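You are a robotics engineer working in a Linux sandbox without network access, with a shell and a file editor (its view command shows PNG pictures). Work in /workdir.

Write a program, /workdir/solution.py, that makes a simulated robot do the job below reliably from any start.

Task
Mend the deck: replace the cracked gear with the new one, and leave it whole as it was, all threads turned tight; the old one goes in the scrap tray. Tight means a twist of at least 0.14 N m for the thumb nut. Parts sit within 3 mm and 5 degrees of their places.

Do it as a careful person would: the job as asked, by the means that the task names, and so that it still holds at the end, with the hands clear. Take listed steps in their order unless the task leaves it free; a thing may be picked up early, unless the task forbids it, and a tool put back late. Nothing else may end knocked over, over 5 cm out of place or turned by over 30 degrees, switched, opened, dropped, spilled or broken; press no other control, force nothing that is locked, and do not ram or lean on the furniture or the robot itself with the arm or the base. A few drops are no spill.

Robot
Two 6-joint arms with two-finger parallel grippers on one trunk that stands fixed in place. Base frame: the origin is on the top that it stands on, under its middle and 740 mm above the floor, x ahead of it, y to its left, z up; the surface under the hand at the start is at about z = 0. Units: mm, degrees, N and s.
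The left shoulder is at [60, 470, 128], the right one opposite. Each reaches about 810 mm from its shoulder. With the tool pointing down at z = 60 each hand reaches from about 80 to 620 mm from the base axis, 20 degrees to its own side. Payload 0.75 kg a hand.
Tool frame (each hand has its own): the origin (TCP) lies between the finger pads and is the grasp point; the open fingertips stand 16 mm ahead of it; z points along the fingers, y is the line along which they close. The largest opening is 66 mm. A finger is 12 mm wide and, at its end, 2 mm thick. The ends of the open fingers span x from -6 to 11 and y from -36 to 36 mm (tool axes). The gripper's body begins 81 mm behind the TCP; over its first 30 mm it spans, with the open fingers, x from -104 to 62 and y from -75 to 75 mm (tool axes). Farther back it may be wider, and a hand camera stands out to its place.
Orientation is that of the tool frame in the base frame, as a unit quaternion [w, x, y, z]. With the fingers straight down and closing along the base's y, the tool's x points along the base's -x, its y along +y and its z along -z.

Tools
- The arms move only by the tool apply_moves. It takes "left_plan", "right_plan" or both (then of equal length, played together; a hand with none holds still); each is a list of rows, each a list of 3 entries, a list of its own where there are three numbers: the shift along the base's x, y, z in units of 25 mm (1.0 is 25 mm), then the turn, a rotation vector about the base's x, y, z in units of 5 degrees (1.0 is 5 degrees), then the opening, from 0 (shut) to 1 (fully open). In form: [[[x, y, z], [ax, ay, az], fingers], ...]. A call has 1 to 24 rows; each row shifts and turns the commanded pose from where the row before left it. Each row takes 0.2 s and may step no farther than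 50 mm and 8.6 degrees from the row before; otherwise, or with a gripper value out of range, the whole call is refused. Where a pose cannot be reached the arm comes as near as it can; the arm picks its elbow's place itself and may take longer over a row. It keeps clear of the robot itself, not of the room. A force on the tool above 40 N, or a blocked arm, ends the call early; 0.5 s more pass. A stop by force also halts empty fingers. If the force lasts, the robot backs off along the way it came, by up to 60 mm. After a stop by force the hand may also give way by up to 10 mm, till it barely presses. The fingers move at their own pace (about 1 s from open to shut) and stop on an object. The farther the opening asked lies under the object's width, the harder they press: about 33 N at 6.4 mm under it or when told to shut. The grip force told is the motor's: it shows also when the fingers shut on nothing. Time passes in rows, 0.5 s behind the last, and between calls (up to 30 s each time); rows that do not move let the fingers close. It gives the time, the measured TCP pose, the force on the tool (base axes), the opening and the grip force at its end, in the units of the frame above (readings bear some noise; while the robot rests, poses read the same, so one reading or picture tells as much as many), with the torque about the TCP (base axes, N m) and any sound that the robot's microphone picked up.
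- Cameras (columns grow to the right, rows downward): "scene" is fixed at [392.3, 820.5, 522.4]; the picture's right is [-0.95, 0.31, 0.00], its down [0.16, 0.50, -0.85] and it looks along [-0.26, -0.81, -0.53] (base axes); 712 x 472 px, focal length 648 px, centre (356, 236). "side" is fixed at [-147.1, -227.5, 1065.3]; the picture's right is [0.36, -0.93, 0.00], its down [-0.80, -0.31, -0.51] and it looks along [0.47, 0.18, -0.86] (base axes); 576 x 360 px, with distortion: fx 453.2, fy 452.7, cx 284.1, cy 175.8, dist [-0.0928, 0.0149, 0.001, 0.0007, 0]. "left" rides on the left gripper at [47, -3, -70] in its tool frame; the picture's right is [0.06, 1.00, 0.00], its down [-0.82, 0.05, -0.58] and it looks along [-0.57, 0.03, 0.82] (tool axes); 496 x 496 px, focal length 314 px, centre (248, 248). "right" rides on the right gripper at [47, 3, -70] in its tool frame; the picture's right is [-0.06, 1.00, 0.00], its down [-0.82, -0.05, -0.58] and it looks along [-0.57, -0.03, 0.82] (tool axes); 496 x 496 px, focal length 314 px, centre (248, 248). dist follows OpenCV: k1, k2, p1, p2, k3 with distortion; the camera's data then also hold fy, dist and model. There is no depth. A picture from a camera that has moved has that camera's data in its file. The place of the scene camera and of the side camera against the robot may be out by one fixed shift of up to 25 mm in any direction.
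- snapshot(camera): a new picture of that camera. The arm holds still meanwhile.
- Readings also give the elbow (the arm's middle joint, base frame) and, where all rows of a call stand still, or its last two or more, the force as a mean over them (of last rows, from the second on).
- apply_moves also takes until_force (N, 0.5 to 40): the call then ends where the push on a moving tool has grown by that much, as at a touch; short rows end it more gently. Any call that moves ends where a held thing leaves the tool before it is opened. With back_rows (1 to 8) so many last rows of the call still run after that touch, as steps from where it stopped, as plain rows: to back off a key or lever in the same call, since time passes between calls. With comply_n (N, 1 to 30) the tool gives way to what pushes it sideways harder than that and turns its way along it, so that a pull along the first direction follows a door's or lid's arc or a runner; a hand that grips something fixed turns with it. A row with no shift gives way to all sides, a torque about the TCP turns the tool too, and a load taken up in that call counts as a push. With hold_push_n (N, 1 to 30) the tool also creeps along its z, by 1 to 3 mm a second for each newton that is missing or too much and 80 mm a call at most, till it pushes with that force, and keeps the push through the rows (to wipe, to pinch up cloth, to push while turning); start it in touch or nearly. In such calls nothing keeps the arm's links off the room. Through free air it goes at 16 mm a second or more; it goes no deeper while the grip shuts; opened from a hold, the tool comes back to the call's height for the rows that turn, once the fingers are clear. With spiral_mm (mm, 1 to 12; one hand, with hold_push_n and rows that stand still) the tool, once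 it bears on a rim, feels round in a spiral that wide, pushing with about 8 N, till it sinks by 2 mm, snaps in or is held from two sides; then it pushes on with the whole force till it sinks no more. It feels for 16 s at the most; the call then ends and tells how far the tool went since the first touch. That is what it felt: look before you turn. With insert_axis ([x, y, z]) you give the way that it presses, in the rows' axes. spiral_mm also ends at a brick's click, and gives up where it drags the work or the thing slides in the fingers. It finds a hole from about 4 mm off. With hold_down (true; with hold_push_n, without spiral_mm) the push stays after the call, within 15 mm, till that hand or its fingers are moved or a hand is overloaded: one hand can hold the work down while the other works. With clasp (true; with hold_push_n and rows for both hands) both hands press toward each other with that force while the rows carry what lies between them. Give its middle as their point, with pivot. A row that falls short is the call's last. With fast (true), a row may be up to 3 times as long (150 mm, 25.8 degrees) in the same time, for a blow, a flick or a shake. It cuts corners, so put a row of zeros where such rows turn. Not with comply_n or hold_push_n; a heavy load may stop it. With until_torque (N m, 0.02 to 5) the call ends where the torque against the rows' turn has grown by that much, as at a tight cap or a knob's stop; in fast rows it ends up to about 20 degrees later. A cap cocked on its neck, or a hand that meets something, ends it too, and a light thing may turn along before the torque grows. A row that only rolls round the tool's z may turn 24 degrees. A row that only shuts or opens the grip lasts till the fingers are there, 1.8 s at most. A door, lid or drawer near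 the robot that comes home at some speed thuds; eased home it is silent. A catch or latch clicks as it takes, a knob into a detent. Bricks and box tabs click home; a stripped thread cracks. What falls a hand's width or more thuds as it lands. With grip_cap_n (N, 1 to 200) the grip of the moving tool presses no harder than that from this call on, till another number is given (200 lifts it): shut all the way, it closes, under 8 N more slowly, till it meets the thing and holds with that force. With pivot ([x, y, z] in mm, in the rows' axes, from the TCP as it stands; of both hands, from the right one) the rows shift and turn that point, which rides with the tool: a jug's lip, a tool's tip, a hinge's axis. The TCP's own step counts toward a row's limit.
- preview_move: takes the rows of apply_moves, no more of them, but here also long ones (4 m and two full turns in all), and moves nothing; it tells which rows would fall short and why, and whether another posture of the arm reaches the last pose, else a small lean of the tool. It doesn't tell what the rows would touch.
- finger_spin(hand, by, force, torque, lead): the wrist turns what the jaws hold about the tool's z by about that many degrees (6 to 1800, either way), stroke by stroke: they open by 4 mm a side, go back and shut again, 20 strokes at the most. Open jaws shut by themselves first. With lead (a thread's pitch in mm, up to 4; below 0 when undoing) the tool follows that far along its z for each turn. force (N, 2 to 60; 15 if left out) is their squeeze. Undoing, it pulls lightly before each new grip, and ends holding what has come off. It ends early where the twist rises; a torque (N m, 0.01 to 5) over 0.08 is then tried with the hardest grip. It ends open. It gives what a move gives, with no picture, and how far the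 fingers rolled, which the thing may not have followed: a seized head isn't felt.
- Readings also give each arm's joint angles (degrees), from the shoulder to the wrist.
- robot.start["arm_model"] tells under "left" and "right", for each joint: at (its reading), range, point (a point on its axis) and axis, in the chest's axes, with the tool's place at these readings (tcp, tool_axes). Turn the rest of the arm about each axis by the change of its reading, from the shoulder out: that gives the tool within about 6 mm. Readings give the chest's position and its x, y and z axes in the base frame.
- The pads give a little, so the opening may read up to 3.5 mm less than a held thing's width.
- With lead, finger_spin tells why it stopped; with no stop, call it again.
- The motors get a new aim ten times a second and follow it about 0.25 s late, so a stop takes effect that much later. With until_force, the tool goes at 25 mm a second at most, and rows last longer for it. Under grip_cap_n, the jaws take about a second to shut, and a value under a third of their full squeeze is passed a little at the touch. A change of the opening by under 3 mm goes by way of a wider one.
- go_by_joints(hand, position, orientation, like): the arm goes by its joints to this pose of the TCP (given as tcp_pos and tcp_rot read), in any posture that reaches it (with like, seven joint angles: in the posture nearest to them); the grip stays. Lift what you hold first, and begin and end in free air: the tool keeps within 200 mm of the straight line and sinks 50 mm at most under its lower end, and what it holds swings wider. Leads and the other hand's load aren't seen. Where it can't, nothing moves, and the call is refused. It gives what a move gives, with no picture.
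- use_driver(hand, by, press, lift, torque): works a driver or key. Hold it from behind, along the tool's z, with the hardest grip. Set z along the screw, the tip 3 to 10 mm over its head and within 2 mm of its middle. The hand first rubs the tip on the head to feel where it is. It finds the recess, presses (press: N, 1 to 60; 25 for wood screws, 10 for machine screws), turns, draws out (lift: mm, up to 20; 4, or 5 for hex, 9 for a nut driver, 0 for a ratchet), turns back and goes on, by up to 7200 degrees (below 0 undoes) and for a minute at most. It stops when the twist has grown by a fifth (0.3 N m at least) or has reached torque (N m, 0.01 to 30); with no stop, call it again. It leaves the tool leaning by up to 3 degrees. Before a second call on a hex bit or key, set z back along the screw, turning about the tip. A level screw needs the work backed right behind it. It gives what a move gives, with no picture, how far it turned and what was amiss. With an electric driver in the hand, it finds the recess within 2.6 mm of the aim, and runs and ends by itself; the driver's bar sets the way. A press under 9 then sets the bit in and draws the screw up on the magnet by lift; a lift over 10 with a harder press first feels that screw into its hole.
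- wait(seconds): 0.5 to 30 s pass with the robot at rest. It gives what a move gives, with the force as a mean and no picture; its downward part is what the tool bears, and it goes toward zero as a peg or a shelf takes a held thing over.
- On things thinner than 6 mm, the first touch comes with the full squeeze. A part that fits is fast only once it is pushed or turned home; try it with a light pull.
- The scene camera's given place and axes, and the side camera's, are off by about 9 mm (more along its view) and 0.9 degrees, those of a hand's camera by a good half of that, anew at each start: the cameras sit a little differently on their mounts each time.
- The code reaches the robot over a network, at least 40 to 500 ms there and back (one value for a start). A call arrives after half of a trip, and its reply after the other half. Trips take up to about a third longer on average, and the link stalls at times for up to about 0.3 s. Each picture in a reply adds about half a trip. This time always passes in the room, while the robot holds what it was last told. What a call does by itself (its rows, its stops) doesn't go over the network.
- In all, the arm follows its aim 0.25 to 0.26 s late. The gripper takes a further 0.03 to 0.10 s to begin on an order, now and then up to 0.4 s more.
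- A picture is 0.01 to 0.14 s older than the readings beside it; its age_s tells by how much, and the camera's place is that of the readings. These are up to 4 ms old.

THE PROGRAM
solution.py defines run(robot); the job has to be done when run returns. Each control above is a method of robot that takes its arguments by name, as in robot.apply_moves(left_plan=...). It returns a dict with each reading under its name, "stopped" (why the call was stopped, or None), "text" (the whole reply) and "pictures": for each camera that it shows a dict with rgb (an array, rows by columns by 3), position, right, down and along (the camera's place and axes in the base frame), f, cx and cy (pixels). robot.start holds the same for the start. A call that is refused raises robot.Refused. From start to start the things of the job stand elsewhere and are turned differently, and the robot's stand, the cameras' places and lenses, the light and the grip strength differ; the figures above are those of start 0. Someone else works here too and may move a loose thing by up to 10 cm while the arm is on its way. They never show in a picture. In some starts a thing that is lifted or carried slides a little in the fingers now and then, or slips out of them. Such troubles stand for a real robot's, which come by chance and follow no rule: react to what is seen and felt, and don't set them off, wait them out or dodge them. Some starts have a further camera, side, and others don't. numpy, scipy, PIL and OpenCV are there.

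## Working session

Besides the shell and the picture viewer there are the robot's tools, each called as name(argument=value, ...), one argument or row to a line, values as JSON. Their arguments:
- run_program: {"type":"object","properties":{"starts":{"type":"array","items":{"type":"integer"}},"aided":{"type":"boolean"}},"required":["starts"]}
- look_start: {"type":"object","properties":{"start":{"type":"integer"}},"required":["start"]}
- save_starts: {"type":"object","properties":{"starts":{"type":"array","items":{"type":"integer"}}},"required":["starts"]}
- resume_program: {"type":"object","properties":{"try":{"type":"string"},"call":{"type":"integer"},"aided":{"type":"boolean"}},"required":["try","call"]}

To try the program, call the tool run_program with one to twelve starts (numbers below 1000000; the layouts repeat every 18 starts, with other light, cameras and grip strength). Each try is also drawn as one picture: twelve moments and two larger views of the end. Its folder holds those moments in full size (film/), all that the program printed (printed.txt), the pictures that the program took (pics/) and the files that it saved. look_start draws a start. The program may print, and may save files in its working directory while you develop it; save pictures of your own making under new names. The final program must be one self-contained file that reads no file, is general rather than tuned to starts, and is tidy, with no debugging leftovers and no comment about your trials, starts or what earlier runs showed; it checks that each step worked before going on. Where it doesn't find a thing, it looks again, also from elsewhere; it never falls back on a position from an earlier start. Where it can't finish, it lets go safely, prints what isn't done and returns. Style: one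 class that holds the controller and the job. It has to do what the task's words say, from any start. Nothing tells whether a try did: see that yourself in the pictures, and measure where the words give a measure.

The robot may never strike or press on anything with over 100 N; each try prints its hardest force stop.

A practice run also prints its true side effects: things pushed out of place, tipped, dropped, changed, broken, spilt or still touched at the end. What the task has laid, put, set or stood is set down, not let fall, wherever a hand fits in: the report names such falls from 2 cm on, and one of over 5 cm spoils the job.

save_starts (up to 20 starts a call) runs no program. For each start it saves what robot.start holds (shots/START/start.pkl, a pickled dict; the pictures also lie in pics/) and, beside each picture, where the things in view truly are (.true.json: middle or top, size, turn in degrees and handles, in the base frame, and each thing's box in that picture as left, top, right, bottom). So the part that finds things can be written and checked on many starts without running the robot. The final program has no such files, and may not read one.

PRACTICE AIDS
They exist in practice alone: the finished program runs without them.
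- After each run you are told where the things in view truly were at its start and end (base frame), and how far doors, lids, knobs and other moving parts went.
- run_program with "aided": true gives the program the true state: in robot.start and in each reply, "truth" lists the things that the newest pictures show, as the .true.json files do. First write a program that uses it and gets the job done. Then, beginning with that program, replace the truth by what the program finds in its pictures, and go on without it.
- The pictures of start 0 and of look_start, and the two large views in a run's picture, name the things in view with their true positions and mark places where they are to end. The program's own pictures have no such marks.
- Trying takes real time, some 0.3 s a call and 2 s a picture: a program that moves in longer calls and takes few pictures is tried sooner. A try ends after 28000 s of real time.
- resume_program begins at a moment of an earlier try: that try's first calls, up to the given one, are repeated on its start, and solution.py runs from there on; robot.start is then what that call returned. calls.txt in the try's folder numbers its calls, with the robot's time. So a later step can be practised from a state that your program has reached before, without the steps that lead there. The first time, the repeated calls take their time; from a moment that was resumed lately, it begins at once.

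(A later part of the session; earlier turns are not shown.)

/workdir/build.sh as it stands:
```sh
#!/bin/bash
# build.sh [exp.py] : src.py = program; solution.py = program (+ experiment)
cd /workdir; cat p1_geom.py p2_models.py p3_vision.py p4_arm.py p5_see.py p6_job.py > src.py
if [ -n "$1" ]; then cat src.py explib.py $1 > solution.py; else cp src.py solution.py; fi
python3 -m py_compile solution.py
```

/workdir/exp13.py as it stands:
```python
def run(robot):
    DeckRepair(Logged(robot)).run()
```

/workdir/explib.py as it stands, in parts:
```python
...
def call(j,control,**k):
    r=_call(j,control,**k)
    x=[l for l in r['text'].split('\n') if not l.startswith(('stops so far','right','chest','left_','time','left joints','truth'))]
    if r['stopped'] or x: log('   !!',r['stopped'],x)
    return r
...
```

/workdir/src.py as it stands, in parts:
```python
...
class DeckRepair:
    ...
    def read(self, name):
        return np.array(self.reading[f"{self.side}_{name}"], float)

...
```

run_program(
  starts=[36,42,30,35,18,20],
  aided=true,
)

```text
start 36: the program crashed; ended at 2 s after 1 calls; force stops 0; side effects: none; picture: runs/026_start36/film.png
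truly, at the start (base frame, mm): tape deck middle [109.0, 300.0, 34.0], turned -86.0 degrees; reel hub middle [124.0, 322.0, 41.0], turned -86.0 degrees; reel hub middle [126.0, 280.0, 41.0], turned -86.0 degrees; gear middle [361.0, 340.0, 8.0], turned 158.0 degrees; gear bridge middle [95.0, 299.0, 55.0], turned -86.0 degrees; thumb nut middle [91.0, 351.0, 65.0], turned -86.0 degrees; thumb nut middle [99.0, 247.0, 65.0], turned -86.0 degrees; cracked gear middle [95.0, 299.0, 41.0], turned -86.0 degrees; scrap tray top [144.0, 92.0, 4.0], turned 124.0 degrees; keypad case middle [246.0, -360.0, 13.0], turned -90.0 degrees; leaflet middle [515.0, -255.0, 133.0], turned -90.0 degrees; switch board middle [246.0, -235.0, 6.0], turned -87.0 degrees; leaflet middle [509.0, 228.0, 133.0], turned -90.0 degrees; top frame middle [246.0, -115.0, 13.0], turned -92.0 degrees
truly, at the end (base frame, mm): tape deck middle [109.0, 300.0, 34.0], turned -86.0 degrees; reel hub middle [124.0, 322.0, 41.0], turned -86.0 degrees; reel hub middle [126.0, 280.0, 41.0], turned -86.0 degrees; gear middle [361.0, 340.0, 8.0], turned 158.0 degrees; gear bridge middle [95.0, 299.0, 55.0], turned -86.0 degrees; thumb nut middle [91.0, 351.0, 65.0], turned -86.0 degrees; thumb nut middle [99.0, 247.0, 65.0], turned -86.0 degrees; cracked gear middle [95.0, 299.0, 41.0], turned -86.0 degrees; scrap tray top [144.0, 92.0, 4.0], turned 124.0 degrees; keypad case middle [246.0, -360.0, 13.0], turned -90.0 degrees; leaflet middle [515.0, -255.0, 133.0], turned -90.0 degrees; switch board middle [246.0, -235.0, 6.0], turned -87.0 degrees; top frame middle [246.0, -115.0, 13.0], turned -92.0 degrees; leaflet middle [509.0, 228.0, 133.0], turned -90.0 degrees
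Traceback (most recent call last):
  File "solution.py", line 1687, in run
    DeckRepair(Logged(robot)).run()
    ~~~~~~~~~~~~~~~~~~~~~~~~~~~~~^^
  File "solution.py", line 1602, in run
    if self.attempt(step, *arguments):
       ~~~~~~~~~~~~^^^^^^^^^^^^^^^^^^
  File "solution.py", line 1679, in attempt
    if not _attempt(j,step,*a): save(j,'fail'); return False
           ~~~~~~~~^^^^^^^^^^^
  File "solution.py", line 1578, in attempt
    step(*arguments)
    ~~~~^^^^^^^^^^^^
  File "solution.py", line 1010, in prepare
    views = self.survey(SURVEY)
  File "solution.py", line 986, in survey
    self.travel(hand_pose(self.shoulder + radius * unit(bearing), bearing), SURVEY_Z)
    ~~~~~~~~~~~^^^^^^^^^^^^^^^^^^^^^^^^^^^^^^^^^^^^^^^^^^^^^^^^^^^^^^^^^^^^^^^^^^^^^^
  File "solution.py", line 705, in travel
    self.follow(self.way_over(goal, height))
    ~~~~~~~~~~~^^^^^^^^^^^^^^^^^^^^^^^^^^^^^
  File "solution.py", line 1650, in g
    try: r=f(j,*a,**k)
           ~^^^^^^^^^^
  File "solution.py", line 691, in follow
    self.step(steps + [STILL])
    ~~~~~~~~~^^^^^^^^^^^^^^^^^
  File "solution.py", line 1650, in g
    try: r=f(j,*a,**k)
           ~^^^^^^^^^^
  File "solution.py", line 666, in step
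    self.play([row for step in steps for row in self.rows(step)])
    ~~~~~~~~~^^^^^^^^^^^^^^^^^^^^^^^^^^^^^^^^^^^^^^^^^^^^^^^^^^^^
  File "solution.py", line 657, in play
    self.call("apply_moves", **{self.side + "_plan": rows[k:k + 24]}, **limits)
    ~~~~~~~~~^^^^^^^^^^^^^^^^^^^^^^^^^^^^^^^^^^^^^^^^^^^^^^^^^^^^^^^^^^^^^^^^^^
  File "solution.py", line 1672, in call
    x=[l for l in r['text'].split('\n') if not l.startswith(('stops so far','right','chest','left_','time','left joints','truth'))]
                  ~^^^^^^^^
TypeError: 'NoneType' object is not subscriptable

start 42: the program crashed; ended at 3 s after 1 calls; force stops 0; side effects: none; picture: runs/026_start42/film.png
truly, at the start (base frame, mm): tape deck middle [406.0, 32.0, 34.0], turned -113.0 degrees; reel hub middle [429.0, 45.0, 41.0], turned -113.0 degrees; reel hub middle [413.0, 6.0, 41.0], turned -113.0 degrees; gear middle [364.0, 222.0, 8.0], turned 120.0 degrees; gear bridge middle [393.0, 37.0, 55.0], turned -113.0 degrees; thumb nut middle [413.0, 85.0, 65.0], turned -113.0 degrees; thumb nut middle [373.0, -11.0, 65.0], turned -113.0 degrees; cracked gear middle [393.0, 37.0, 41.0], turned -113.0 degrees; scrap tray top [198.0, 27.0, 4.0], turned -74.0 degrees; top frame middle [346.0, -265.0, 13.0], turned -92.0 degrees; scrap tray middle [198.0, 27.0, 10.0], turned -74.0 degrees; leaflet middle [631.0, 85.0, 133.0], turned -91.0 degrees; switch board middle [346.0, -385.0, 6.0], turned -87.0 degrees; leaflet middle [615.0, -405.0, 133.0], turned -90.0 degrees
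truly, at the end (base frame, mm): tape deck middle [406.0, 32.0, 34.0], turned -113.0 degrees; reel hub middle [429.0, 45.0, 41.0], turned -113.0 degrees; reel hub middle [413.0, 6.0, 41.0], turned -113.0 degrees; gear middle [364.0, 222.0, 8.0], turned 120.0 degrees; gear bridge middle [393.0, 37.0, 55.0], turned -113.0 degrees; thumb nut middle [413.0, 85.0, 65.0], turned -113.0 degrees; thumb nut middle [373.0, -11.0, 65.0], turned -113.0 degrees; cracked gear middle [393.0, 37.0, 41.0], turned -113.0 degrees; scrap tray top [198.0, 27.0, 4.0], turned -74.0 degrees; keypad case middle [346.0, -510.0, 13.0], turned -90.0 degrees; switch board middle [346.0, -385.0, 6.0], turned -87.0 degrees; leaflet middle [631.0, 85.0, 133.0], turned -91.0 degrees; scrap tray middle [198.0, 27.0, 10.0], turned -74.0 degrees; top frame middle [346.0, -265.0, 13.0], turned -92.0 degrees; leaflet middle [615.0, -405.0, 133.0], turned -90.0 degrees
Traceback (most recent call last):
  File "solution.py", line 1687, in run
    DeckRepair(Logged(robot)).run()
    ~~~~~~~~~~~~~~~~~~~~~~~~~~~~~^^
  File "solution.py", line 1602, in run
    if self.attempt(step, *arguments):
       ~~~~~~~~~~~~^^^^^^^^^^^^^^^^^^
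  File "solution.py", line 1679, in attempt
    if not _attempt(j,step,*a): save(j,'fail'); return False
           ~~~~~~~~^^^^^^^^^^^
  File "solution.py", line 1578, in attempt
    step(*arguments)
    ~~~~^^^^^^^^^^^^
  File "solution.py", line 1008, in prepare
    self.move(hand_pose([270, -440, 300], 0), 40)
    ~~~~~~~~~^^^^^^^^^^^^^^^^^^^^^^^^^^^^^^^^^^^^
  File "solution.py", line 695, in move
    self.follow(self.path(self.tool, goal, pace))
    ~~~~~~~~~~~^^^^^^^^^^^^^^^^^^^^^^^^^^^^^^^^^^
  File "solution.py", line 1650, in g
    try: r=f(j,*a,**k)
           ~^^^^^^^^^^
  File "solution.py", line 691, in follow
    self.step(steps + [STILL])
    ~~~~~~~~~^^^^^^^^^^^^^^^^^
  File "solution.py", line 1650, in g
    try: r=f(j,*a,**k)
           ~^^^^^^^^^^
  File "solution.py", line 666, in step
    self.play([row for step in steps for row in self.rows(step)])
    ~~~~~~~~~^^^^^^^^^^^^^^^^^^^^^^^^^^^^^^^^^^^^^^^^^^^^^^^^^^^^
  File "solution.py", line 657, in play
    self.call("apply_moves", **{self.side + "_plan": rows[k:k + 24]}, **limits)
    ~~~~~~~~~^^^^^^^^^^^^^^^^^^^^^^^^^^^^^^^^^^^^^^^^^^^^^^^^^^^^^^^^^^^^^^^^^^
  File "solution.py", line 1672, in call
    x=[l for l in r['text'].split('\n') if not l.startswith(('stops so far','right','chest','left_','time','left joints','truth'))]
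                  ~^^^^^^^^
TypeError: 'NoneType' object is not subscriptable

start 30: the program crashed; ended at 3 s after 1 calls; force stops 0; side effects: none; picture: runs/026_start30/film.png
truly, at the start (base frame, mm): tape deck middle [304.0, 123.0, 34.0], turned -90.0 degrees; reel hub middle [320.0, 145.0, 41.0], turned -90.0 degrees; reel hub middle [320.0, 102.0, 41.0], turned -90.0 degrees; gear middle [477.0, 151.0, 8.0], turned 171.0 degrees; gear bridge middle [290.0, 123.0, 55.0], turned -90.0 degrees; thumb nut middle [289.0, 175.0, 65.0], turned -90.0 degrees; thumb nut middle [290.0, 71.0, 65.0], turned -90.0 degrees; cracked gear middle [290.0, 123.0, 41.0], turned -90.0 degrees; scrap tray top [436.0, -102.0, 4.0], turned -96.0 degrees; scrap tray middle [436.0, -102.0, 10.0], turned -96.0 degrees; top frame middle [346.0, -265.0, 13.0], turned -92.0 degrees; leaflet middle [623.0, 78.0, 133.0], turned -89.0 degrees; switch board middle [346.0, -385.0, 6.0], turned -87.0 degrees; leaflet middle [615.0, -405.0, 133.0], turned -90.0 degrees
truly, at the end (base frame, mm): tape deck middle [304.0, 123.0, 34.0], turned -90.0 degrees; reel hub middle [320.0, 145.0, 41.0], turned -90.0 degrees; reel hub middle [320.0, 102.0, 41.0], turned -90.0 degrees; gear middle [477.0, 151.0, 8.0], turned 171.0 degrees; gear bridge middle [290.0, 123.0, 55.0], turned -90.0 degrees; thumb nut middle [289.0, 175.0, 65.0], turned -90.0 degrees; thumb nut middle [290.0, 71.0, 65.0], turned -90.0 degrees; cracked gear middle [290.0, 123.0, 41.0], turned -90.0 degrees; scrap tray top [436.0, -102.0, 4.0], turned -96.0 degrees; keypad case middle [346.0, -510.0, 13.0], turned -90.0 degrees; switch board middle [346.0, -385.0, 6.0], turned -87.0 degrees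; top frame middle [346.0, -265.0, 13.0], turned -92.0 degrees; leaflet middle [623.0, 78.0, 133.0], turned -89.0 degrees; leaflet middle [615.0, -405.0, 133.0], turned -90.0 degrees; scrap tray middle [436.0, -102.0, 10.0], turned -96.0 degrees
Traceback (most recent call last):
  File "solution.py", line 1687, in run
    DeckRepair(Logged(robot)).run()
    ~~~~~~~~~~~~~~~~~~~~~~~~~~~~~^^
  File "solution.py", line 1602, in run
    if self.attempt(step, *arguments):
       ~~~~~~~~~~~~^^^^^^^^^^^^^^^^^^
  File "solution.py", line 1679, in attempt
    if not _attempt(j,step,*a): save(j,'fail'); return False
           ~~~~~~~~^^^^^^^^^^^
  File "solution.py", line 1578, in attempt
    step(*arguments)
    ~~~~^^^^^^^^^^^^
  File "solution.py", line 1008, in prepare
    self.move(hand_pose([270, -440, 300], 0), 40)
    ~~~~~~~~~^^^^^^^^^^^^^^^^^^^^^^^^^^^^^^^^^^^^
  File "solution.py", line 695, in move
    self.follow(self.path(self.tool, goal, pace))
    ~~~~~~~~~~~^^^^^^^^^^^^^^^^^^^^^^^^^^^^^^^^^^
  File "solution.py", line 1650, in g
    try: r=f(j,*a,**k)
           ~^^^^^^^^^^
  File "solution.py", line 691, in follow
    self.step(steps + [STILL])
    ~~~~~~~~~^^^^^^^^^^^^^^^^^
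  File "solution.py", line 1650, in g
    try: r=f(j,*a,**k)
           ~^^^^^^^^^^
  File "solution.py", line 666, in step
    self.play([row for step in steps for row in self.rows(step)])
    ~~~~~~~~~^^^^^^^^^^^^^^^^^^^^^^^^^^^^^^^^^^^^^^^^^^^^^^^^^^^^
  File "solution.py", line 657, in play
    self.call("apply_moves", **{self.side + "_plan": rows[k:k + 24]}, **limits)
    ~~~~~~~~~^^^^^^^^^^^^^^^^^^^^^^^^^^^^^^^^^^^^^^^^^^^^^^^^^^^^^^^^^^^^^^^^^^
  File "solution.py", line 1672, in call
    x=[l for l in r['text'].split('\n') if not l.startswith(('stops so far','right','chest','left_','time','left joints','truth'))]
                  ~^^^^^^^^
TypeError: 'NoneType' object is not subscriptable

start 35: the program crashed; ended at 2 s after 1 calls; force stops 0; side effects: none; picture: runs/026_start35/film.png
truly, at the start (base frame, mm): tape deck middle [287.0, 230.0, 34.0], turned -113.0 degrees; reel hub middle [310.0, 243.0, 41.0], turned -113.0 degrees; reel hub middle [294.0, 204.0, 41.0], turned -113.0 degrees; gear middle [203.0, 435.0, 8.0], turned -23.0 degrees; gear bridge middle [274.0, 236.0, 55.0], turned -113.0 degrees; thumb nut middle [295.0, 283.0, 65.0], turned -113.0 degrees; thumb nut middle [254.0, 188.0, 65.0], turned -113.0 degrees; cracked gear middle [274.0, 236.0, 41.0], turned -113.0 degrees; scrap tray top [279.0, 23.0, 4.0], turned -83.0 degrees; leaflet middle [498.0, 324.0, 133.0], turned -88.0 degrees; keypad case middle [246.0, -360.0, 13.0], turned -90.0 degrees; leaflet middle [515.0, -255.0, 133.0], turned -90.0 degrees; switch board middle [246.0, -235.0, 6.0], turned -87.0 degrees; top frame middle [246.0, -115.0, 13.0], turned -92.0 degrees
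truly, at the end (base frame, mm): tape deck middle [287.0, 230.0, 34.0], turned -113.0 degrees; reel hub middle [310.0, 243.0, 41.0], turned -113.0 degrees; reel hub middle [294.0, 204.0, 41.0], turned -113.0 degrees; gear middle [203.0, 435.0, 8.0], turned -23.0 degrees; gear bridge middle [274.0, 236.0, 55.0], turned -113.0 degrees; thumb nut middle [295.0, 283.0, 65.0], turned -113.0 degrees; thumb nut middle [254.0, 188.0, 65.0], turned -113.0 degrees; cracked gear middle [274.0, 236.0, 41.0], turned -113.0 degrees; scrap tray top [279.0, 23.0, 4.0], turned -83.0 degrees; keypad case middle [246.0, -360.0, 13.0], turned -90.0 degrees; leaflet middle [515.0, -255.0, 133.0], turned -90.0 degrees; switch board middle [246.0, -235.0, 6.0], turned -87.0 degrees; leaflet middle [498.0, 324.0, 133.0], turned -88.0 degrees; top frame middle [246.0, -115.0, 13.0], turned -92.0 degrees
Traceback (most recent call last):
  File "solution.py", line 1687, in run
    DeckRepair(Logged(robot)).run()
    ~~~~~~~~~~~~~~~~~~~~~~~~~~~~~^^
  File "solution.py", line 1602, in run
    if self.attempt(step, *arguments):
       ~~~~~~~~~~~~^^^^^^^^^^^^^^^^^^
  File "solution.py", line 1679, in attempt
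    if not _attempt(j,step,*a): save(j,'fail'); return False
           ~~~~~~~~^^^^^^^^^^^
  File "solution.py", line 1578, in attempt
    step(*arguments)
    ~~~~^^^^^^^^^^^^
  File "solution.py", line 1010, in prepare
    views = self.survey(SURVEY)
  File "solution.py", line 986, in survey
    self.travel(hand_pose(self.shoulder + radius * unit(bearing), bearing), SURVEY_Z)
    ~~~~~~~~~~~^^^^^^^^^^^^^^^^^^^^^^^^^^^^^^^^^^^^^^^^^^^^^^^^^^^^^^^^^^^^^^^^^^^^^^
  File "solution.py", line 705, in travel
    self.follow(self.way_over(goal, height))
    ~~~~~~~~~~~^^^^^^^^^^^^^^^^^^^^^^^^^^^^^
  File "solution.py", line 1650, in g
    try: r=f(j,*a,**k)
           ~^^^^^^^^^^
  File "solution.py", line 691, in follow
    self.step(steps + [STILL])
    ~~~~~~~~~^^^^^^^^^^^^^^^^^
  File "solution.py", line 1650, in g
    try: r=f(j,*a,**k)
           ~^^^^^^^^^^
  File "solution.py", line 666, in step
    self.play([row for step in steps for row in self.rows(step)])
    ~~~~~~~~~^^^^^^^^^^^^^^^^^^^^^^^^^^^^^^^^^^^^^^^^^^^^^^^^^^^^
  File "solution.py", line 657, in play
    self.call("apply_moves", **{self.side + "_plan": rows[k:k + 24]}, **limits)
    ~~~~~~~~~^^^^^^^^^^^^^^^^^^^^^^^^^^^^^^^^^^^^^^^^^^^^^^^^^^^^^^^^^^^^^^^^^^
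  File "solution.py", line 1672, in call
    x=[l for l in r['text'].split('\n') if not l.startswith(('stops so far','right','chest','left_','time','left joints','truth'))]
                  ~^^^^^^^^
TypeError: 'NoneType' object is not subscriptable

start 18: the program crashed; ended at 2 s after 1 calls; force stops 0; side effects: none; picture: runs/026_start18/film.png
truly, at the start (base frame, mm): tape deck middle [109.0, 300.0, 34.0], turned -86.0 degrees; reel hub middle [124.0, 322.0, 41.0], turned -86.0 degrees; reel hub middle [126.0, 280.0, 41.0], turned -86.0 degrees; gear middle [361.0, 340.0, 8.0], turned 158.0 degrees; gear bridge middle [95.0, 299.0, 55.0], turned -86.0 degrees; thumb nut middle [91.0, 351.0, 65.0], turned -86.0 degrees; thumb nut middle [99.0, 247.0, 65.0], turned -86.0 degrees; cracked gear middle [95.0, 299.0, 41.0], turned -86.0 degrees; scrap tray top [144.0, 92.0, 4.0], turned 124.0 degrees; leaflet middle [515.0, -255.0, 133.0], turned -90.0 degrees; keypad case middle [246.0, -360.0, 13.0], turned -90.0 degrees; leaflet middle [509.0, 228.0, 133.0], turned -90.0 degrees; switch board middle [246.0, -235.0, 6.0], turned -87.0 degrees; scrap tray middle [144.0, 92.0, 10.0], turned 124.0 degrees
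truly, at the end (base frame, mm): tape deck middle [109.0, 300.0, 34.0], turned -86.0 degrees; reel hub middle [124.0, 322.0, 41.0], turned -86.0 degrees; reel hub middle [126.0, 280.0, 41.0], turned -86.0 degrees; gear middle [361.0, 340.0, 8.0], turned 158.0 degrees; gear bridge middle [95.0, 299.0, 55.0], turned -86.0 degrees; thumb nut middle [91.0, 351.0, 65.0], turned -86.0 degrees; thumb nut middle [99.0, 247.0, 65.0], turned -86.0 degrees; cracked gear middle [95.0, 299.0, 41.0], turned -86.0 degrees; scrap tray top [144.0, 92.0, 4.0], turned 124.0 degrees; leaflet middle [515.0, -255.0, 133.0], turned -90.0 degrees; keypad case middle [246.0, -360.0, 13.0], turned -90.0 degrees; switch board middle [246.0, -235.0, 6.0], turned -87.0 degrees; leaflet middle [509.0, 228.0, 133.0], turned -90.0 degrees
Traceback (most recent call last):
  File "solution.py", line 1687, in run
    DeckRepair(Logged(robot)).run()
    ~~~~~~~~~~~~~~~~~~~~~~~~~~~~~^^
  File "solution.py", line 1602, in run
    if self.attempt(step, *arguments):
       ~~~~~~~~~~~~^^^^^^^^^^^^^^^^^^
  File "solution.py", line 1679, in attempt
    if not _attempt(j,step,*a): save(j,'fail'); return False
           ~~~~~~~~^^^^^^^^^^^
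  File "solution.py", line 1578, in attempt
    step(*arguments)
    ~~~~^^^^^^^^^^^^
  File "solution.py", line 1010, in prepare
    views = self.survey(SURVEY)
  File "solution.py", line 986, in survey
    self.travel(hand_pose(self.shoulder + radius * unit(bearing), bearing), SURVEY_Z)
    ~~~~~~~~~~~^^^^^^^^^^^^^^^^^^^^^^^^^^^^^^^^^^^^^^^^^^^^^^^^^^^^^^^^^^^^^^^^^^^^^^
  File "solution.py", line 705, in travel
    self.follow(self.way_over(goal, height))
    ~~~~~~~~~~~^^^^^^^^^^^^^^^^^^^^^^^^^^^^^
  File "solution.py", line 1650, in g
    try: r=f(j,*a,**k)
           ~^^^^^^^^^^
  File "solution.py", line 691, in follow
    self.step(steps + [STILL])
    ~~~~~~~~~^^^^^^^^^^^^^^^^^
  File "solution.py", line 1650, in g
    try: r=f(j,*a,**k)
           ~^^^^^^^^^^
  File "solution.py", line 666, in step
    self.play([row for step in steps for row in self.rows(step)])
    ~~~~~~~~~^^^^^^^^^^^^^^^^^^^^^^^^^^^^^^^^^^^^^^^^^^^^^^^^^^^^
  File "solution.py", line 657, in play
    self.call("apply_moves", **{self.side + "_plan": rows[k:k + 24]}, **limits)
    ~~~~~~~~~^^^^^^^^^^^^^^^^^^^^^^^^^^^^^^^^^^^^^^^^^^^^^^^^^^^^^^^^^^^^^^^^^^
  File "solution.py", line 1672, in call
    x=[l for l in r['text'].split('\n') if not l.startswith(('stops so far','right','chest','left_','time','left joints','truth'))]
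                  ~^^^^^^^^
TypeError: 'NoneType' object is not subscriptable

start 20: the program crashed; ended at 2 s after 1 calls; force stops 0; side effects: none; picture: runs/026_start20/film.png
truly, at the start (base frame, mm): tape deck middle [73.0, 222.0, 34.0], turned -38.0 degrees; reel hub middle [66.0, 248.0, 41.0], turned -38.0 degrees; reel hub middle [100.0, 222.0, 41.0], turned -38.0 degrees; gear middle [223.0, 315.0, 8.0], turned -5.0 degrees; gear bridge middle [65.0, 211.0, 55.0], turned -38.0 degrees; thumb nut middle [23.0, 243.0, 65.0], turned -38.0 degrees; thumb nut middle [106.0, 180.0, 65.0], turned -38.0 degrees; cracked gear middle [65.0, 211.0, 41.0], turned -38.0 degrees; scrap tray top [251.0, 150.0, 4.0], turned 164.0 degrees; leaflet middle [440.0, 278.0, 133.0], turned -89.0 degrees; leaflet middle [465.0, -255.0, 133.0], turned -90.0 degrees; keypad case middle [196.0, -360.0, 13.0], turned -90.0 degrees; scrap tray middle [251.0, 150.0, 10.0], turned 164.0 degrees; switch board middle [196.0, -235.0, 6.0], turned -87.0 degrees; top frame middle [196.0, -115.0, 13.0], turned -92.0 degrees
truly, at the end (base frame, mm): tape deck middle [73.0, 222.0, 34.0], turned -38.0 degrees; reel hub middle [66.0, 248.0, 41.0], turned -38.0 degrees; reel hub middle [100.0, 222.0, 41.0], turned -38.0 degrees; gear middle [223.0, 315.0, 8.0], turned -5.0 degrees; gear bridge middle [65.0, 211.0, 55.0], turned -38.0 degrees; thumb nut middle [23.0, 243.0, 65.0], turned -38.0 degrees; thumb nut middle [106.0, 180.0, 65.0], turned -38.0 degrees; cracked gear middle [65.0, 211.0, 41.0], turned -38.0 degrees; scrap tray top [251.0, 150.0, 4.0], turned 164.0 degrees; leaflet middle [465.0, -255.0, 133.0], turned -90.0 degrees; keypad case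 middle [196.0, -360.0, 13.0], turned -90.0 degrees; switch board middle [196.0, -235.0, 6.0], turned -87.0 degrees; leaflet middle [440.0, 278.0, 133.0], turned -89.0 degrees; top frame middle [196.0, -115.0, 13.0], turned -92.0 degrees
Traceback (most recent call last):
  File "solution.py", line 1687, in run
    DeckRepair(Logged(robot)).run()
    ~~~~~~~~~~~~~~~~~~~~~~~~~~~~~^^
  File "solution.py", line 1602, in run
    if self.attempt(step, *arguments):
       ~~~~~~~~~~~~^^^^^^^^^^^^^^^^^^
  File "solution.py", line 1679, in attempt
    if not _attempt(j,step,*a): save(j,'fail'); return False
           ~~~~~~~~^^^^^^^^^^^
  File "solution.py", line 1578, in attempt
    step(*arguments)
    ~~~~^^^^^^^^^^^^
  File "solution.py", line 1010, in prepare
    views = self.survey(SURVEY)
  File "solution.py", line 986, in survey
    self.travel(hand_pose(self.shoulder + radius * unit(bearing), bearing), SURVEY_Z)
    ~~~~~~~~~~~^^^^^^^^^^^^^^^^^^^^^^^^^^^^^^^^^^^^^^^^^^^^^^^^^^^^^^^^^^^^^^^^^^^^^^
  File "solution.py", line 705, in travel
    self.follow(self.way_over(goal, height))
    ~~~~~~~~~~~^^^^^^^^^^^^^^^^^^^^^^^^^^^^^
  File "solution.py", line 1650, in g
    try: r=f(j,*a,**k)
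           ~^^^^^^^^^^
  File "solution.py", line 691, in follow
    self.step(steps + [STILL])
    ~~~~~~~~~^^^^^^^^^^^^^^^^^
  File "solution.py", line 1650, in g
    try: r=f(j,*a,**k)
           ~^^^^^^^^^^
  File "solution.py", line 666, in step
    self.play([row for step in steps for row in self.rows(step)])
    ~~~~~~~~~^^^^^^^^^^^^^^^^^^^^^^^^^^^^^^^^^^^^^^^^^^^^^^^^^^^^
  File "solution.py", line 657, in play
    self.call("apply_moves", **{self.side + "_plan": rows[k:k + 24]}, **limits)
    ~~~~~~~~~^^^^^^^^^^^^^^^^^^^^^^^^^^^^^^^^^^^^^^^^^^^^^^^^^^^^^^^^^^^^^^^^^^
  File "solution.py", line 1672, in call
    x=[l for l in r['text'].split('\n') if not l.startswith(('stops so far','right','chest','left_','time','left joints','truth'))]
                  ~^^^^^^^^
TypeError: 'NoneType' object is not subscriptable
```

```bash
cd /workdir && sed -i 's/    r=_call(j,control,\*\*k)/    _call(j,control,**k); r=j.reading/' explib.py && ./build.sh exp13.py
cat > res.py <<'E'
import sys,glob,re,pickle
for d in sorted(glob.glob('/workdir/runs/%s*'%sys.argv[1])):
    p=open(d+'/printed.txt').read().strip().replace('\n',' | ')
    print(d.split('/')[-1],p[:700])
E
```

```text
(no output)
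```

run_program(
  starts=[30],
  aided=true,
)

```text
start 30: the program ran to its end; ended at 993 s after 436 calls; force stops 0; side effects: none; picture: runs/027_start30/film.png
truly, at the start (base frame, mm): tape deck middle [304.0, 123.0, 34.0], turned -90.0 degrees; reel hub middle [320.0, 145.0, 41.0], turned -90.0 degrees; reel hub middle [320.0, 102.0, 41.0], turned -90.0 degrees; gear middle [477.0, 151.0, 8.0], turned 171.0 degrees; gear bridge middle [290.0, 123.0, 55.0], turned -90.0 degrees; thumb nut middle [289.0, 175.0, 65.0], turned -90.0 degrees; thumb nut middle [290.0, 71.0, 65.0], turned -90.0 degrees; cracked gear middle [290.0, 123.0, 41.0], turned -90.0 degrees; scrap tray top [436.0, -102.0, 4.0], turned -96.0 degrees; scrap tray middle [436.0, -102.0, 10.0], turned -96.0 degrees; top frame middle [346.0, -265.0, 13.0], turned -92.0 degrees; leaflet middle [623.0, 78.0, 133.0], turned -89.0 degrees; switch board middle [346.0, -385.0, 6.0], turned -87.0 degrees; leaflet middle [615.0, -405.0, 133.0], turned -90.0 degrees
truly, at the end (base frame, mm): tape deck middle [292.0, 135.0, 34.0], turned -95.0 degrees; reel hub middle [310.0, 155.0, 41.0], turned -95.0 degrees; reel hub middle [306.0, 113.0, 41.0], turned -95.0 degrees; gear middle [278.0, 137.0, 41.0], turned -25.0 degrees; gear bridge middle [278.0, 136.0, 54.0], turned -95.0 degrees; thumb nut middle [283.0, 188.0, 65.0], turned 57.0 degrees; thumb nut middle [273.0, 85.0, 65.0], turned 67.0 degrees; cracked gear middle [433.0, -99.0, 12.0], turned -155.0 degrees; scrap tray top [436.0, -102.0, 4.0], turned -96.0 degrees; keypad case middle [346.0, -510.0, 13.0], turned -90.0 degrees; switch board middle [346.0, -385.0, 6.0], turned -87.0 degrees; scrap tray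 middle [436.0, -102.0, 10.0], turned -96.0 degrees; top frame middle [346.0, -265.0, 13.0], turned -92.0 degrees; leaflet middle [623.0, 78.0, 133.0], turned -89.0 degrees; leaflet middle [615.0, -405.0, 133.0], turned -90.0 degrees
The deck is mended.
```

```bash
cd /workdir && grep -v " step \| fit_deck\| spots\| stroke " runs/027_start30/trace.txt | sed -n '20,400p' | cut -c1-190 | grep -n "easiest\|grip\|see_held\|set_down\|confirm\|hunt\|==\|!!\|RAISED\|on_seat\|locate" | cut -c1-200
```

```text
17:== checkpoint s01 call 24 t 57
18:== checkpoint s02 call 25 t 58
29:  64 t168 grip thumb nut [290.52 176.1   63.61   0.01   0.17 -89.76] [290.55 176.07  80.11   0.24] 18.80 -> None [ -1.84   0.09 -19.06   0.68   0.53  -0.  ] F[-0.5, 0.6, 7.9] Tz0.04 w18.6
34:  67 t174 easiest thumb nut [72] -> ns cost 0.0 w 18.8 at [265.06 178.25  47.97] yaw 0 lean [ 0.68 -0.53 -0.  ]
37:  69 t176 see_held ns -> True [ -1.7    0.29 -19.56   0.64   0.97  -0.02]
43:  73 t186 set_down [265.06 178.25  47.97   0.24] [262.99 178.19  28.8   -0.04   0.04 -89.61] -> None 
44:== checkpoint s03 call 74 t 187
55: 116 t302 grip thumb nut [288.06  74.15  64.25  -0.12   0.1  -91.06] [288.1   74.16  80.75  -1.06] 18.80 -> None [  0.57  -0.04 -15.35  -0.3    0.06   0.  ] F[0.0, -1.2, 6.7] Tz0.0 w18.4
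60: 119 t307 easiest thumb nut [72] -> ns cost 0.0 w 18.8 at [260.28  72.61  45.39] yaw -1 lean [-0.3  -0.06 -0.  ]
63: 121 t309 see_held ns -> True [  0.58   0.21 -15.61  -0.3    0.26   0.01]
69: 125 t318 set_down [260.28  72.61  45.39  -1.06] [260.79  72.92  29.34  -0.04  -0.08 -91.25] -> None 
70:== checkpoint s04 call 126 t 320
76: 135 t336 grip bridge [288.06 126.6   50.6   -0.14   0.11 -91.16] [288.11 126.61  67.1  -91.16] 17.30 -> None [ -1.13  -0.03 -17.87  -0.44   0.07  -0.12] F[0.2, 1.6, 3.5] Tz0.0 w17.2
83: 139 t343 easiest bridge [72] -> ns cost 0.0 w 17.3 at [168.23 118.91  17.87] yaw -73 lean [-0.44 -0.07 -0.  ]
86: 141 t346 see_held ns -> True [ -1.05   0.11 -17.65  -0.45   0.18   0.04]
92: 145 t356 set_down [168.23 118.91  17.87 -72.85] [168. 120.   0.   0.   0.   0.] -> None 
93:== checkpoint s05 call 146 t 357
99: 160 t383 grip cracked gear [288.5  126.34  33.55  -0.1    0.09 -91.11] [288.55 126.34  55.05  -1.11] 13.70 -> None [ -2.91   0.02 -23.78   0.37   0.53  -0.  ] F[0.5, 0.4, 5.7] Tz-0.01 w13.6
108: 166 t395 locate ns scrap tray [ 437.5  -101.04    0.45   -0.01    0.     83.73] -> [ 436.52 -103.18    0.47    0.02    0.     84.07] 
109: 166 t395 confirm scrap tray -> True 
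110: 167 t395 see_held ns -> True [ -3.11   0.29 -24.27   0.44   1.48  -0.04]
112: 168 t395 easiest cracked gear [72] -> ns cost 0.0 w 13.7 at [432.4  -97.09  36.24] yaw -57 lean [  0.41 -27.48  -0.  ]
120: 173 t408 set_down [432.4  -97.09  36.24 -56.8 ] [ 436.52 -103.18    4.45    0.      0.     84.07] -> None 
122: 174 t408 easiest cracked gear [4320] -> ns cost 4.5 w 13.7 at [ 435.68 -103.36   28.21] yaw -57 lean [  0.07 -28.6    0.  ]
125: 176 t413 locate ns cracked gear [ 436.41 -104.5     4.78    0.      0.    -56.63] -> None 
126: 176 t413 confirm cracked gear -> False 
131: 184 t433 hunt cracked gear [ 436.41 -104.5     4.78] 90 -> q0.79 n199 merit 0.71 at [ 434.99 -100.45   10.78] tilt 2 [('cracked gear', [433.0, -99.0, 12.0], -155.0, 0)]
132:== checkpoint s06 call 185 t 448
133: 185 t448 easiest new gear [4320] -> ns cost 32.4 w 13.7 at [476.46 153.27  25.87] yaw -177 lean [-0.01  0.01 -0.  ]
136: 188 t480 confirm new gear -> True 
137: 188 t480 easiest new gear [4320] -> ns cost 7.2 w 13.7 at [473.25 149.46  21.87] yaw -178 lean [ 0.  0. -0.]
140: 191 t486 locate ns new gear [478.24 149.6    0.37   0.     0.     1.62] -> [478.69 149.7    0.08  -0.01  -0.01   5.79] 
142: 193 t489 locate ns new gear [478.69 149.7    0.08  -0.01  -0.01   5.79] -> [478.44 149.69  -0.4   -0.01  -0.03   9.46] 
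145: 199 t500 grip new gear [478.44 149.69  -0.4   -0.01  -0.03   9.46] [ 473.5   148.87   21.1  -170.54] 13.70 -> None [ -4.1    0.01 -23.03   0.22  -0.06   0.  ] F[1.0, -0.2, 2.4] Tz0.0 w13.8
150: 203 t510 see_held ns -> True [ -4.18   0.2  -22.48   0.2    0.43  -0.04]
152: 205 t512 see_held ns -> True [ -4.3    0.19 -22.57   0.17   1.08  -0.03]
158: 216 t534 locate ns new gear [288.58 126.37  33.39  -0.1    0.11 -91.04] [6] -> [288.76 126.23  32.36  -0.15   0.65 -91.03] 
159: 216 t534 on_seat new gear -> True [('gear', [287.0, 126.0, 41.0], -20.0, 0), ('gear bridge', [166.0, 122.0, 5.0], -72.0, 0), ('cracked gear', [433.0, -99.0, 12.0], -155.0, 0)]
160:== checkpoint s07 call 217 t 536
161: 217 t536 easiest bridge [540] -> ns cost 34.1 w 17.3 at [167.41 121.96  17.97] yaw -73 lean [ 0.  0. -0.]
164: 219 t541 confirm bridge -> True 
165: 219 t541 easiest bridge [540] -> ns cost 0.0 w 17.3 at [167.56 121.89  17.97] yaw -73 lean [0. 0. 0.]
168: 222 t545 locate ns bridge [167.56 121.89   1.47   0.     0.   107.26] -> [167.28 121.91   1.22   0.02  -0.01 107.22] 
170: 224 t548 locate ns bridge [167.28 121.91   1.22   0.02  -0.01 107.22] -> [166.79 121.7    1.23   0.03  -0.02 107.19] 
173: 228 t555 grip bridge [166.79 121.7    1.23   0.03  -0.02 107.19] [166.8  121.69  17.73 -72.81] 17.30 -> None [  0.06  -0.01 -18.24   0.4    0.15 179.86] F[0.3, -0.7, 6.5] Tz0.02 w17.2
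178: 231 t560 see_held ns -> True [  0.62   0.17 -18.34  -0.     0.15 179.9 ]
180: 233 t562 see_held ns -> True [  0.66   0.18 -18.25   0.21   0.14 179.91]
186: 247 t592 locate ns bridge [288.55 126.23  50.49   0.03   0.13 -90.98] [6] -> [288.58 126.    50.14  -0.16  -0.   -90.96] 
187: 247 t592 on_seat bridge -> True [('gear bridge', [287.0, 126.0, 55.0], -91.0, 0)]
188:== checkpoint s08 call 248 t 594
189: 248 t594 easiest thumb nut [2160] -> ns cost 0.0 w 18.8 at [260.81 182.74  46.  ] yaw -1 lean [ 0.  0. -0.]
192: 250 t596 locate ns thumb nut [260.81 182.74  29.5    0.     0.    -1.06] -> [260.28 182.73  29.39   0.    -0.01  -0.94] 
193: 250 t596 confirm thumb nut -> True 
194: 250 t596 easiest thumb nut [2160] -> ns cost 0.0 w 18.8 at [260.28 182.73  46.  ] yaw -1 lean [ 0.  0. -0.]
197: 253 t600 locate ns thumb nut [260.28 182.73  29.5    0.     0.    -0.94] -> [260.31 182.66  29.64  -0.    -0.01  -0.62] 
199: 255 t602 locate ns thumb nut [260.31 182.66  29.64  -0.    -0.01  -0.62] -> [260.18 182.73  30.01   0.    -0.01  -1.34] 
202: 262 t616 grip thumb nut [260.18 182.73  30.01   0.    -0.01  -1.34] [260.18 182.73  46.51  -1.34] 18.80 -> None [ -1.59   0.08 -18.72   0.57   0.3   -0.  ] F[1.5, -1.1, 5.0] Tz0.0 w18.6
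207: 265 t620 see_held ns -> True [ -1.35   0.27 -19.06   0.59   0.82  -0.02]
209: 267 t623 see_held ns -> True [ -1.38   0.3  -19.08   0.6    1.03  -0.02]
215: 276 t639 locate ns thumb nut [288.66 178.69  63.53  -0.17  -0.01 -90.82] [6] -> [288.8  178.81  63.3   -0.15   0.14 -90.82] 
216: 276 t639 on_seat thumb nut -> True [('thumb nut', [287.0, 179.0, 70.0], 91.0, 0), ('thumb nut', [258.0, 73.0, 36.0], 90.0, 0)]
223:   !! stopped in row 7 (left hand): the torque grew by the amount asked; the commanded pose is now the measured one ['stopped in row 7 (left hand): the torque grew by the amount asked; the c
225:   !! stopped in row 5 (left hand): the torque grew by the amount asked; the commanded pose is now the measured one ['stopped in row 5 (left hand): the torque grew by the amount asked; the c
227:   !! stopped in row 5 (left hand): the torque grew by the amount asked; the commanded pose is now the measured one ['stopped in row 5 (left hand): the torque grew by the amount asked; the c
229: 324 t758 locate ns thumb nut [286.88 181.77  58.76  -0.17  -0.04 -90.22] [6] -> [286.94 181.92  58.61  -0.04   0.27 -90.21] 
230: 324 t758 on_seat thumb nut -> True [('thumb nut', [285.0, 182.0, 65.0], 63.0, 0), ('thumb nut', [258.0, 75.0, 36.0], 91.0, 0)]
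231:== checkpoint s09 call 325 t 760
232: 325 t760 easiest thumb nut [2160] -> ns cost 0.0 w 18.8 at [258.22  74.87  46.72] yaw 0 lean [ 0.  0. -0.]
235: 327 t763 locate ns thumb nut [258.22  74.87  30.22   0.     0.     0.47] -> [259.49  75.23  30.28  -0.    -0.01   0.37] 
236: 327 t763 confirm thumb nut -> True 
237: 327 t763 easiest thumb nut [2160] -> ns cost 0.0 w 18.8 at [259.49  75.23  46.72] yaw 0 lean [0. 0. 0.]
240: 330 t767 locate ns thumb nut [259.49  75.23  30.22   0.     0.     0.37] -> [259.27  75.09  30.17  -0.    -0.     0.11] 
242: 332 t769 locate ns thumb nut [259.27  75.09  30.17  -0.    -0.     0.11] -> [259.24  74.9   30.64   0.     0.    -0.05] 
245: 339 t782 grip thumb nut [259.24  74.9   30.64   0.     0.    -0.05] [259.24  74.9   47.14  -0.05] 18.80 -> None [ -0.45   0.02 -16.56   0.15   0.02  -0.  ] F[0.0, 0.7, 6.2] Tz0.01 w18.6
250: 342 t787 see_held ns -> True [ -0.63   0.09 -16.36   0.19   0.66  -0.  ]
252: 344 t790 see_held ns -> True [ -0.64   0.11 -16.39   0.24   0.87  -0.  ]
258: 361 t822 locate ns thumb nut [286.33  77.96  64.36  -0.12   0.13 -90.45] [6] -> [286.42  77.92  64.04  -0.55   0.42 -90.43] 
259: 361 t822 on_seat thumb nut -> True [('thumb nut', [285.0, 182.0, 65.0], 63.0, 0), ('thumb nut', [285.0, 78.0, 70.0], 90.0, 0)]
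271:   !! stopped in row 8 (left hand): the torque grew by the amount asked; the commanded pose is now the measured one ['stopped in row 8 (left hand): the torque grew by the amount asked; the c
275:   !! stopped in row 4 (left hand): the torque grew by the amount asked; the commanded pose is now the measured one ['stopped in row 4 (left hand): the torque grew by the amount asked; the c
277: 431 t984 locate ns thumb nut [274.5   84.52  59.53  -0.09   0.11 -95.55] [6] -> [274.61  84.52  59.24  -0.12   0.46 -95.54] 
278: 431 t984 on_seat thumb nut -> True [('thumb nut', [283.0, 188.0, 65.0], 57.0, 0), ('thumb nut', [273.0, 85.0, 65.0], 67.0, 0)]
279:== checkpoint s10 call 432 t 987
280:== checkpoint t01 call 433 t 988
```

```bash
cd /workdir && grep " stroke \|!!" runs/027_start30/trace.txt | tail -34 | cut -c1-170
```

```text
 104 t272 stroke thumb nut 235.00 [-0.25  0.12 -0.31  0.    0.    0.  ] -> False [288.09  74.05  83.12]F[0.4, -0.5, 0.0] Tz-0.01 w28.8
 106 t280 stroke thumb nut 235.00 [-0.58  0.58 -0.5   0.    0.    0.  ] -> False [287.69  73.93  82.54]F[0.3, -0.4, 0.8] Tz-0.01 w28.8
 108 t287 stroke thumb nut 235.00 [-0.3   0.66 -0.09  0.    0.    0.  ] -> False [288.09  74.43  82.04]F[0.4, -1.5, 0.4] Tz0.01 w28.8
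 285 t660 stroke thumb nut -235.00 [0.27 0.35 0.76 0.   0.   0.  ] -> False [288.62 179.3   80.8 ]F[-0.2, 0.2, -0.3] Tz0.0 w28.8
 287 t667 stroke thumb nut -235.00 [ 0.26 -0.22  1.45  0.    0.    0.  ] -> False [288.1  181.58  80.68]F[-2.0, 2.0, -0.4] Tz0.0 w28.6
 292 t680 stroke thumb nut -235.00 [ 0.1  0.5 -0.2  0.   0.   0. ] -> False [288.4  181.01  82.24]F[2.2, -1.1, 0.1] Tz0.02 w28.8
 295 t688 stroke thumb nut -235.00 [-0.06 -0.55  0.19  0.    0.    0.  ] -> False [286.88 180.79  81.74]F[-1.0, 0.5, 0.3] Tz-0.02 w28.8
 297 t695 stroke thumb nut -235.00 [ 1.29 -0.05  0.46  0.    0.    0.  ] -> False [287.93 181.84  81.7 ]F[-0.9, 2.1, 0.0] Tz-0.02 w28.8
 299 t702 stroke thumb nut -235.00 [ 0.56 -0.79  0.49  0.    0.    0.  ] -> False [288.55 181.62  81.81]F[0.0, -0.3, -0.7] Tz-0.01 w28.8
 301 t710 stroke thumb nut -235.00 [ 0.12 -0.63  0.41  0.    0.    0.  ] -> False [288.49 180.4   82.76]F[0.2, -0.2, -0.6] Tz0.02 w28.6
 307 t724 stroke thumb nut -235.00 [-0.01  0.04 -0.6   0.    0.    0.  ] -> False [286.86 182.8   81.19]F[-0.3, 0.7, -0.6] Tz0.03 w28.8
 309 t731 stroke thumb nut -235.00 [ 0.68 -0.96  0.03  0.    0.    0.  ] -> False [286.69 181.47  80.75]F[-0.7, 0.1, -0.5] Tz0.02 w28.8
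   !! stopped in row 7 (left hand): the torque grew by the amount asked; the commanded pose is now the measured one ['stopped in row 7 (left hand): the torque grew by the
 311 t736 stroke thumb nut -235.00 [ 0.79 -0.04  0.34  0.    0.    0.  ] -> True [286.46 183.28  81.01]F[-1.3, 1.1, -0.2] Tz0.01 w28.8
 316 t745 stroke thumb nut -40 [-0.04  0.46  1.01  0.    0.    0.  ] -> False [287.8  183.48  78.38]F[-0.1, 0.7, -0.3] Tz-0.01 w28.8
   !! stopped in row 5 (left hand): the torque grew by the amount asked; the commanded pose is now the measured one ['stopped in row 5 (left hand): the torque grew by the
 318 t748 stroke thumb nut -40 [-0.29 -1.17  1.48  0.    0.    0.  ] -> True [290.13 185.08  78.69]F[0.3, -1.6, -0.3] Tz0.0 w28.8
   !! stopped in row 5 (left hand): the torque grew by the amount asked; the commanded pose is now the measured one ['stopped in row 5 (left hand): the torque grew by the
 322 t755 stroke thumb nut -30 [-0.07  0.21 -0.47  0.    0.    0.  ] -> True [286.67 181.28  80.44]F[0.7, -1.0, 1.6] Tz-0.01 w28.8
 368 t839 stroke thumb nut -235.00 [-0.25 -0.13 -1.22  0.    0.    0.  ] -> False [289.33  79.44  75.2 ]F[2.4, -1.6, 2.0] Tz0.0 w28.8
 375 t854 stroke thumb nut -235.00 [ 0.73 -0.21 -1.26  0.    0.    0.  ] -> False [288.6   78.46  75.63]F[1.3, -1.9, -0.2] Tz0.0 w28.8
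 379 t865 stroke thumb nut -235.00 [0.03 0.59 0.24 0.   0.   0.  ] -> False [286.12  78.64  79.63]F[2.6, -2.6, -1.1] Tz0.03 w29.0
 383 t876 stroke thumb nut -235.00 [-0.25  0.19 -0.66  0.    0.    0.  ] -> False [283.33  81.61  80.89]F[1.9, -1.5, -0.5] Tz0.01 w28.8
 385 t884 stroke thumb nut -235.00 [-0.35 -0.7   1.36  0.    0.    0.  ] -> False [283.58  80.75  81.63]F[0.6, -2.1, -1.5] Tz-0.02 w28.8
 387 t891 stroke thumb nut -235.00 [-0.52 -0.1   0.84  0.    0.    0.  ] -> False [282.8   80.58  82.81]F[2.2, -3.2, -0.3] Tz0.0 w29.2
 389 t899 stroke thumb nut -235.00 [0.02 0.02 0.02 0.   0.   0.  ] -> False [281.83  79.89  82.6 ]F[1.6, -1.0, -0.2] Tz0.02 w28.8
 397 t917 stroke thumb nut -235.00 [-0.09 -0.17 -1.14  0.    0.    0.  ] -> False [282.11  85.76  75.19]F[3.0, -2.1, 3.8] Tz-0.02 w28.8
 405 t936 stroke thumb nut -235.00 [-0.51  0.68 -1.2   0.    0.    0.  ] -> False [278.85  83.49  76.18]F[1.9, -1.7, -0.6] Tz0.01 w28.8
   !! stopped in row 8 (left hand): the torque grew by the amount asked; the commanded pose is now the measured one ['stopped in row 8 (left hand): the torque grew by the
 412 t950 stroke thumb nut -235.00 [ 0.19  0.62 -0.87  0.    0.    0.  ] -> True [275.77  85.55  83.67]F[-0.6, 1.2, -0.3] Tz0.04 w28.8
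 418 t961 stroke thumb nut -40 [ 0.44 -0.15  1.4   0.    0.    0.  ] -> False [275.63  87.19  80.84]F[-1.2, 2.1, -0.3] Tz0.04 w28.8
 424 t973 stroke thumb nut -40 [ 0.56 -0.66  0.68  0.    0.    0.  ] -> False [273.63  85.65  78.87]F[-0.9, 2.2, -0.9] Tz0.04 w28.8
   !! stopped in row 4 (left hand): the torque grew by the amount asked; the commanded pose is now the measured one ['stopped in row 4 (left hand): the torque grew by the
 429 t981 stroke thumb nut -30 [-0.03  0.71 -0.72  0.    0.    0.  ] -> True [274.02  83.41  81.81]F[0.4, -0.1, -0.1] Tz0.0 w28.4
```

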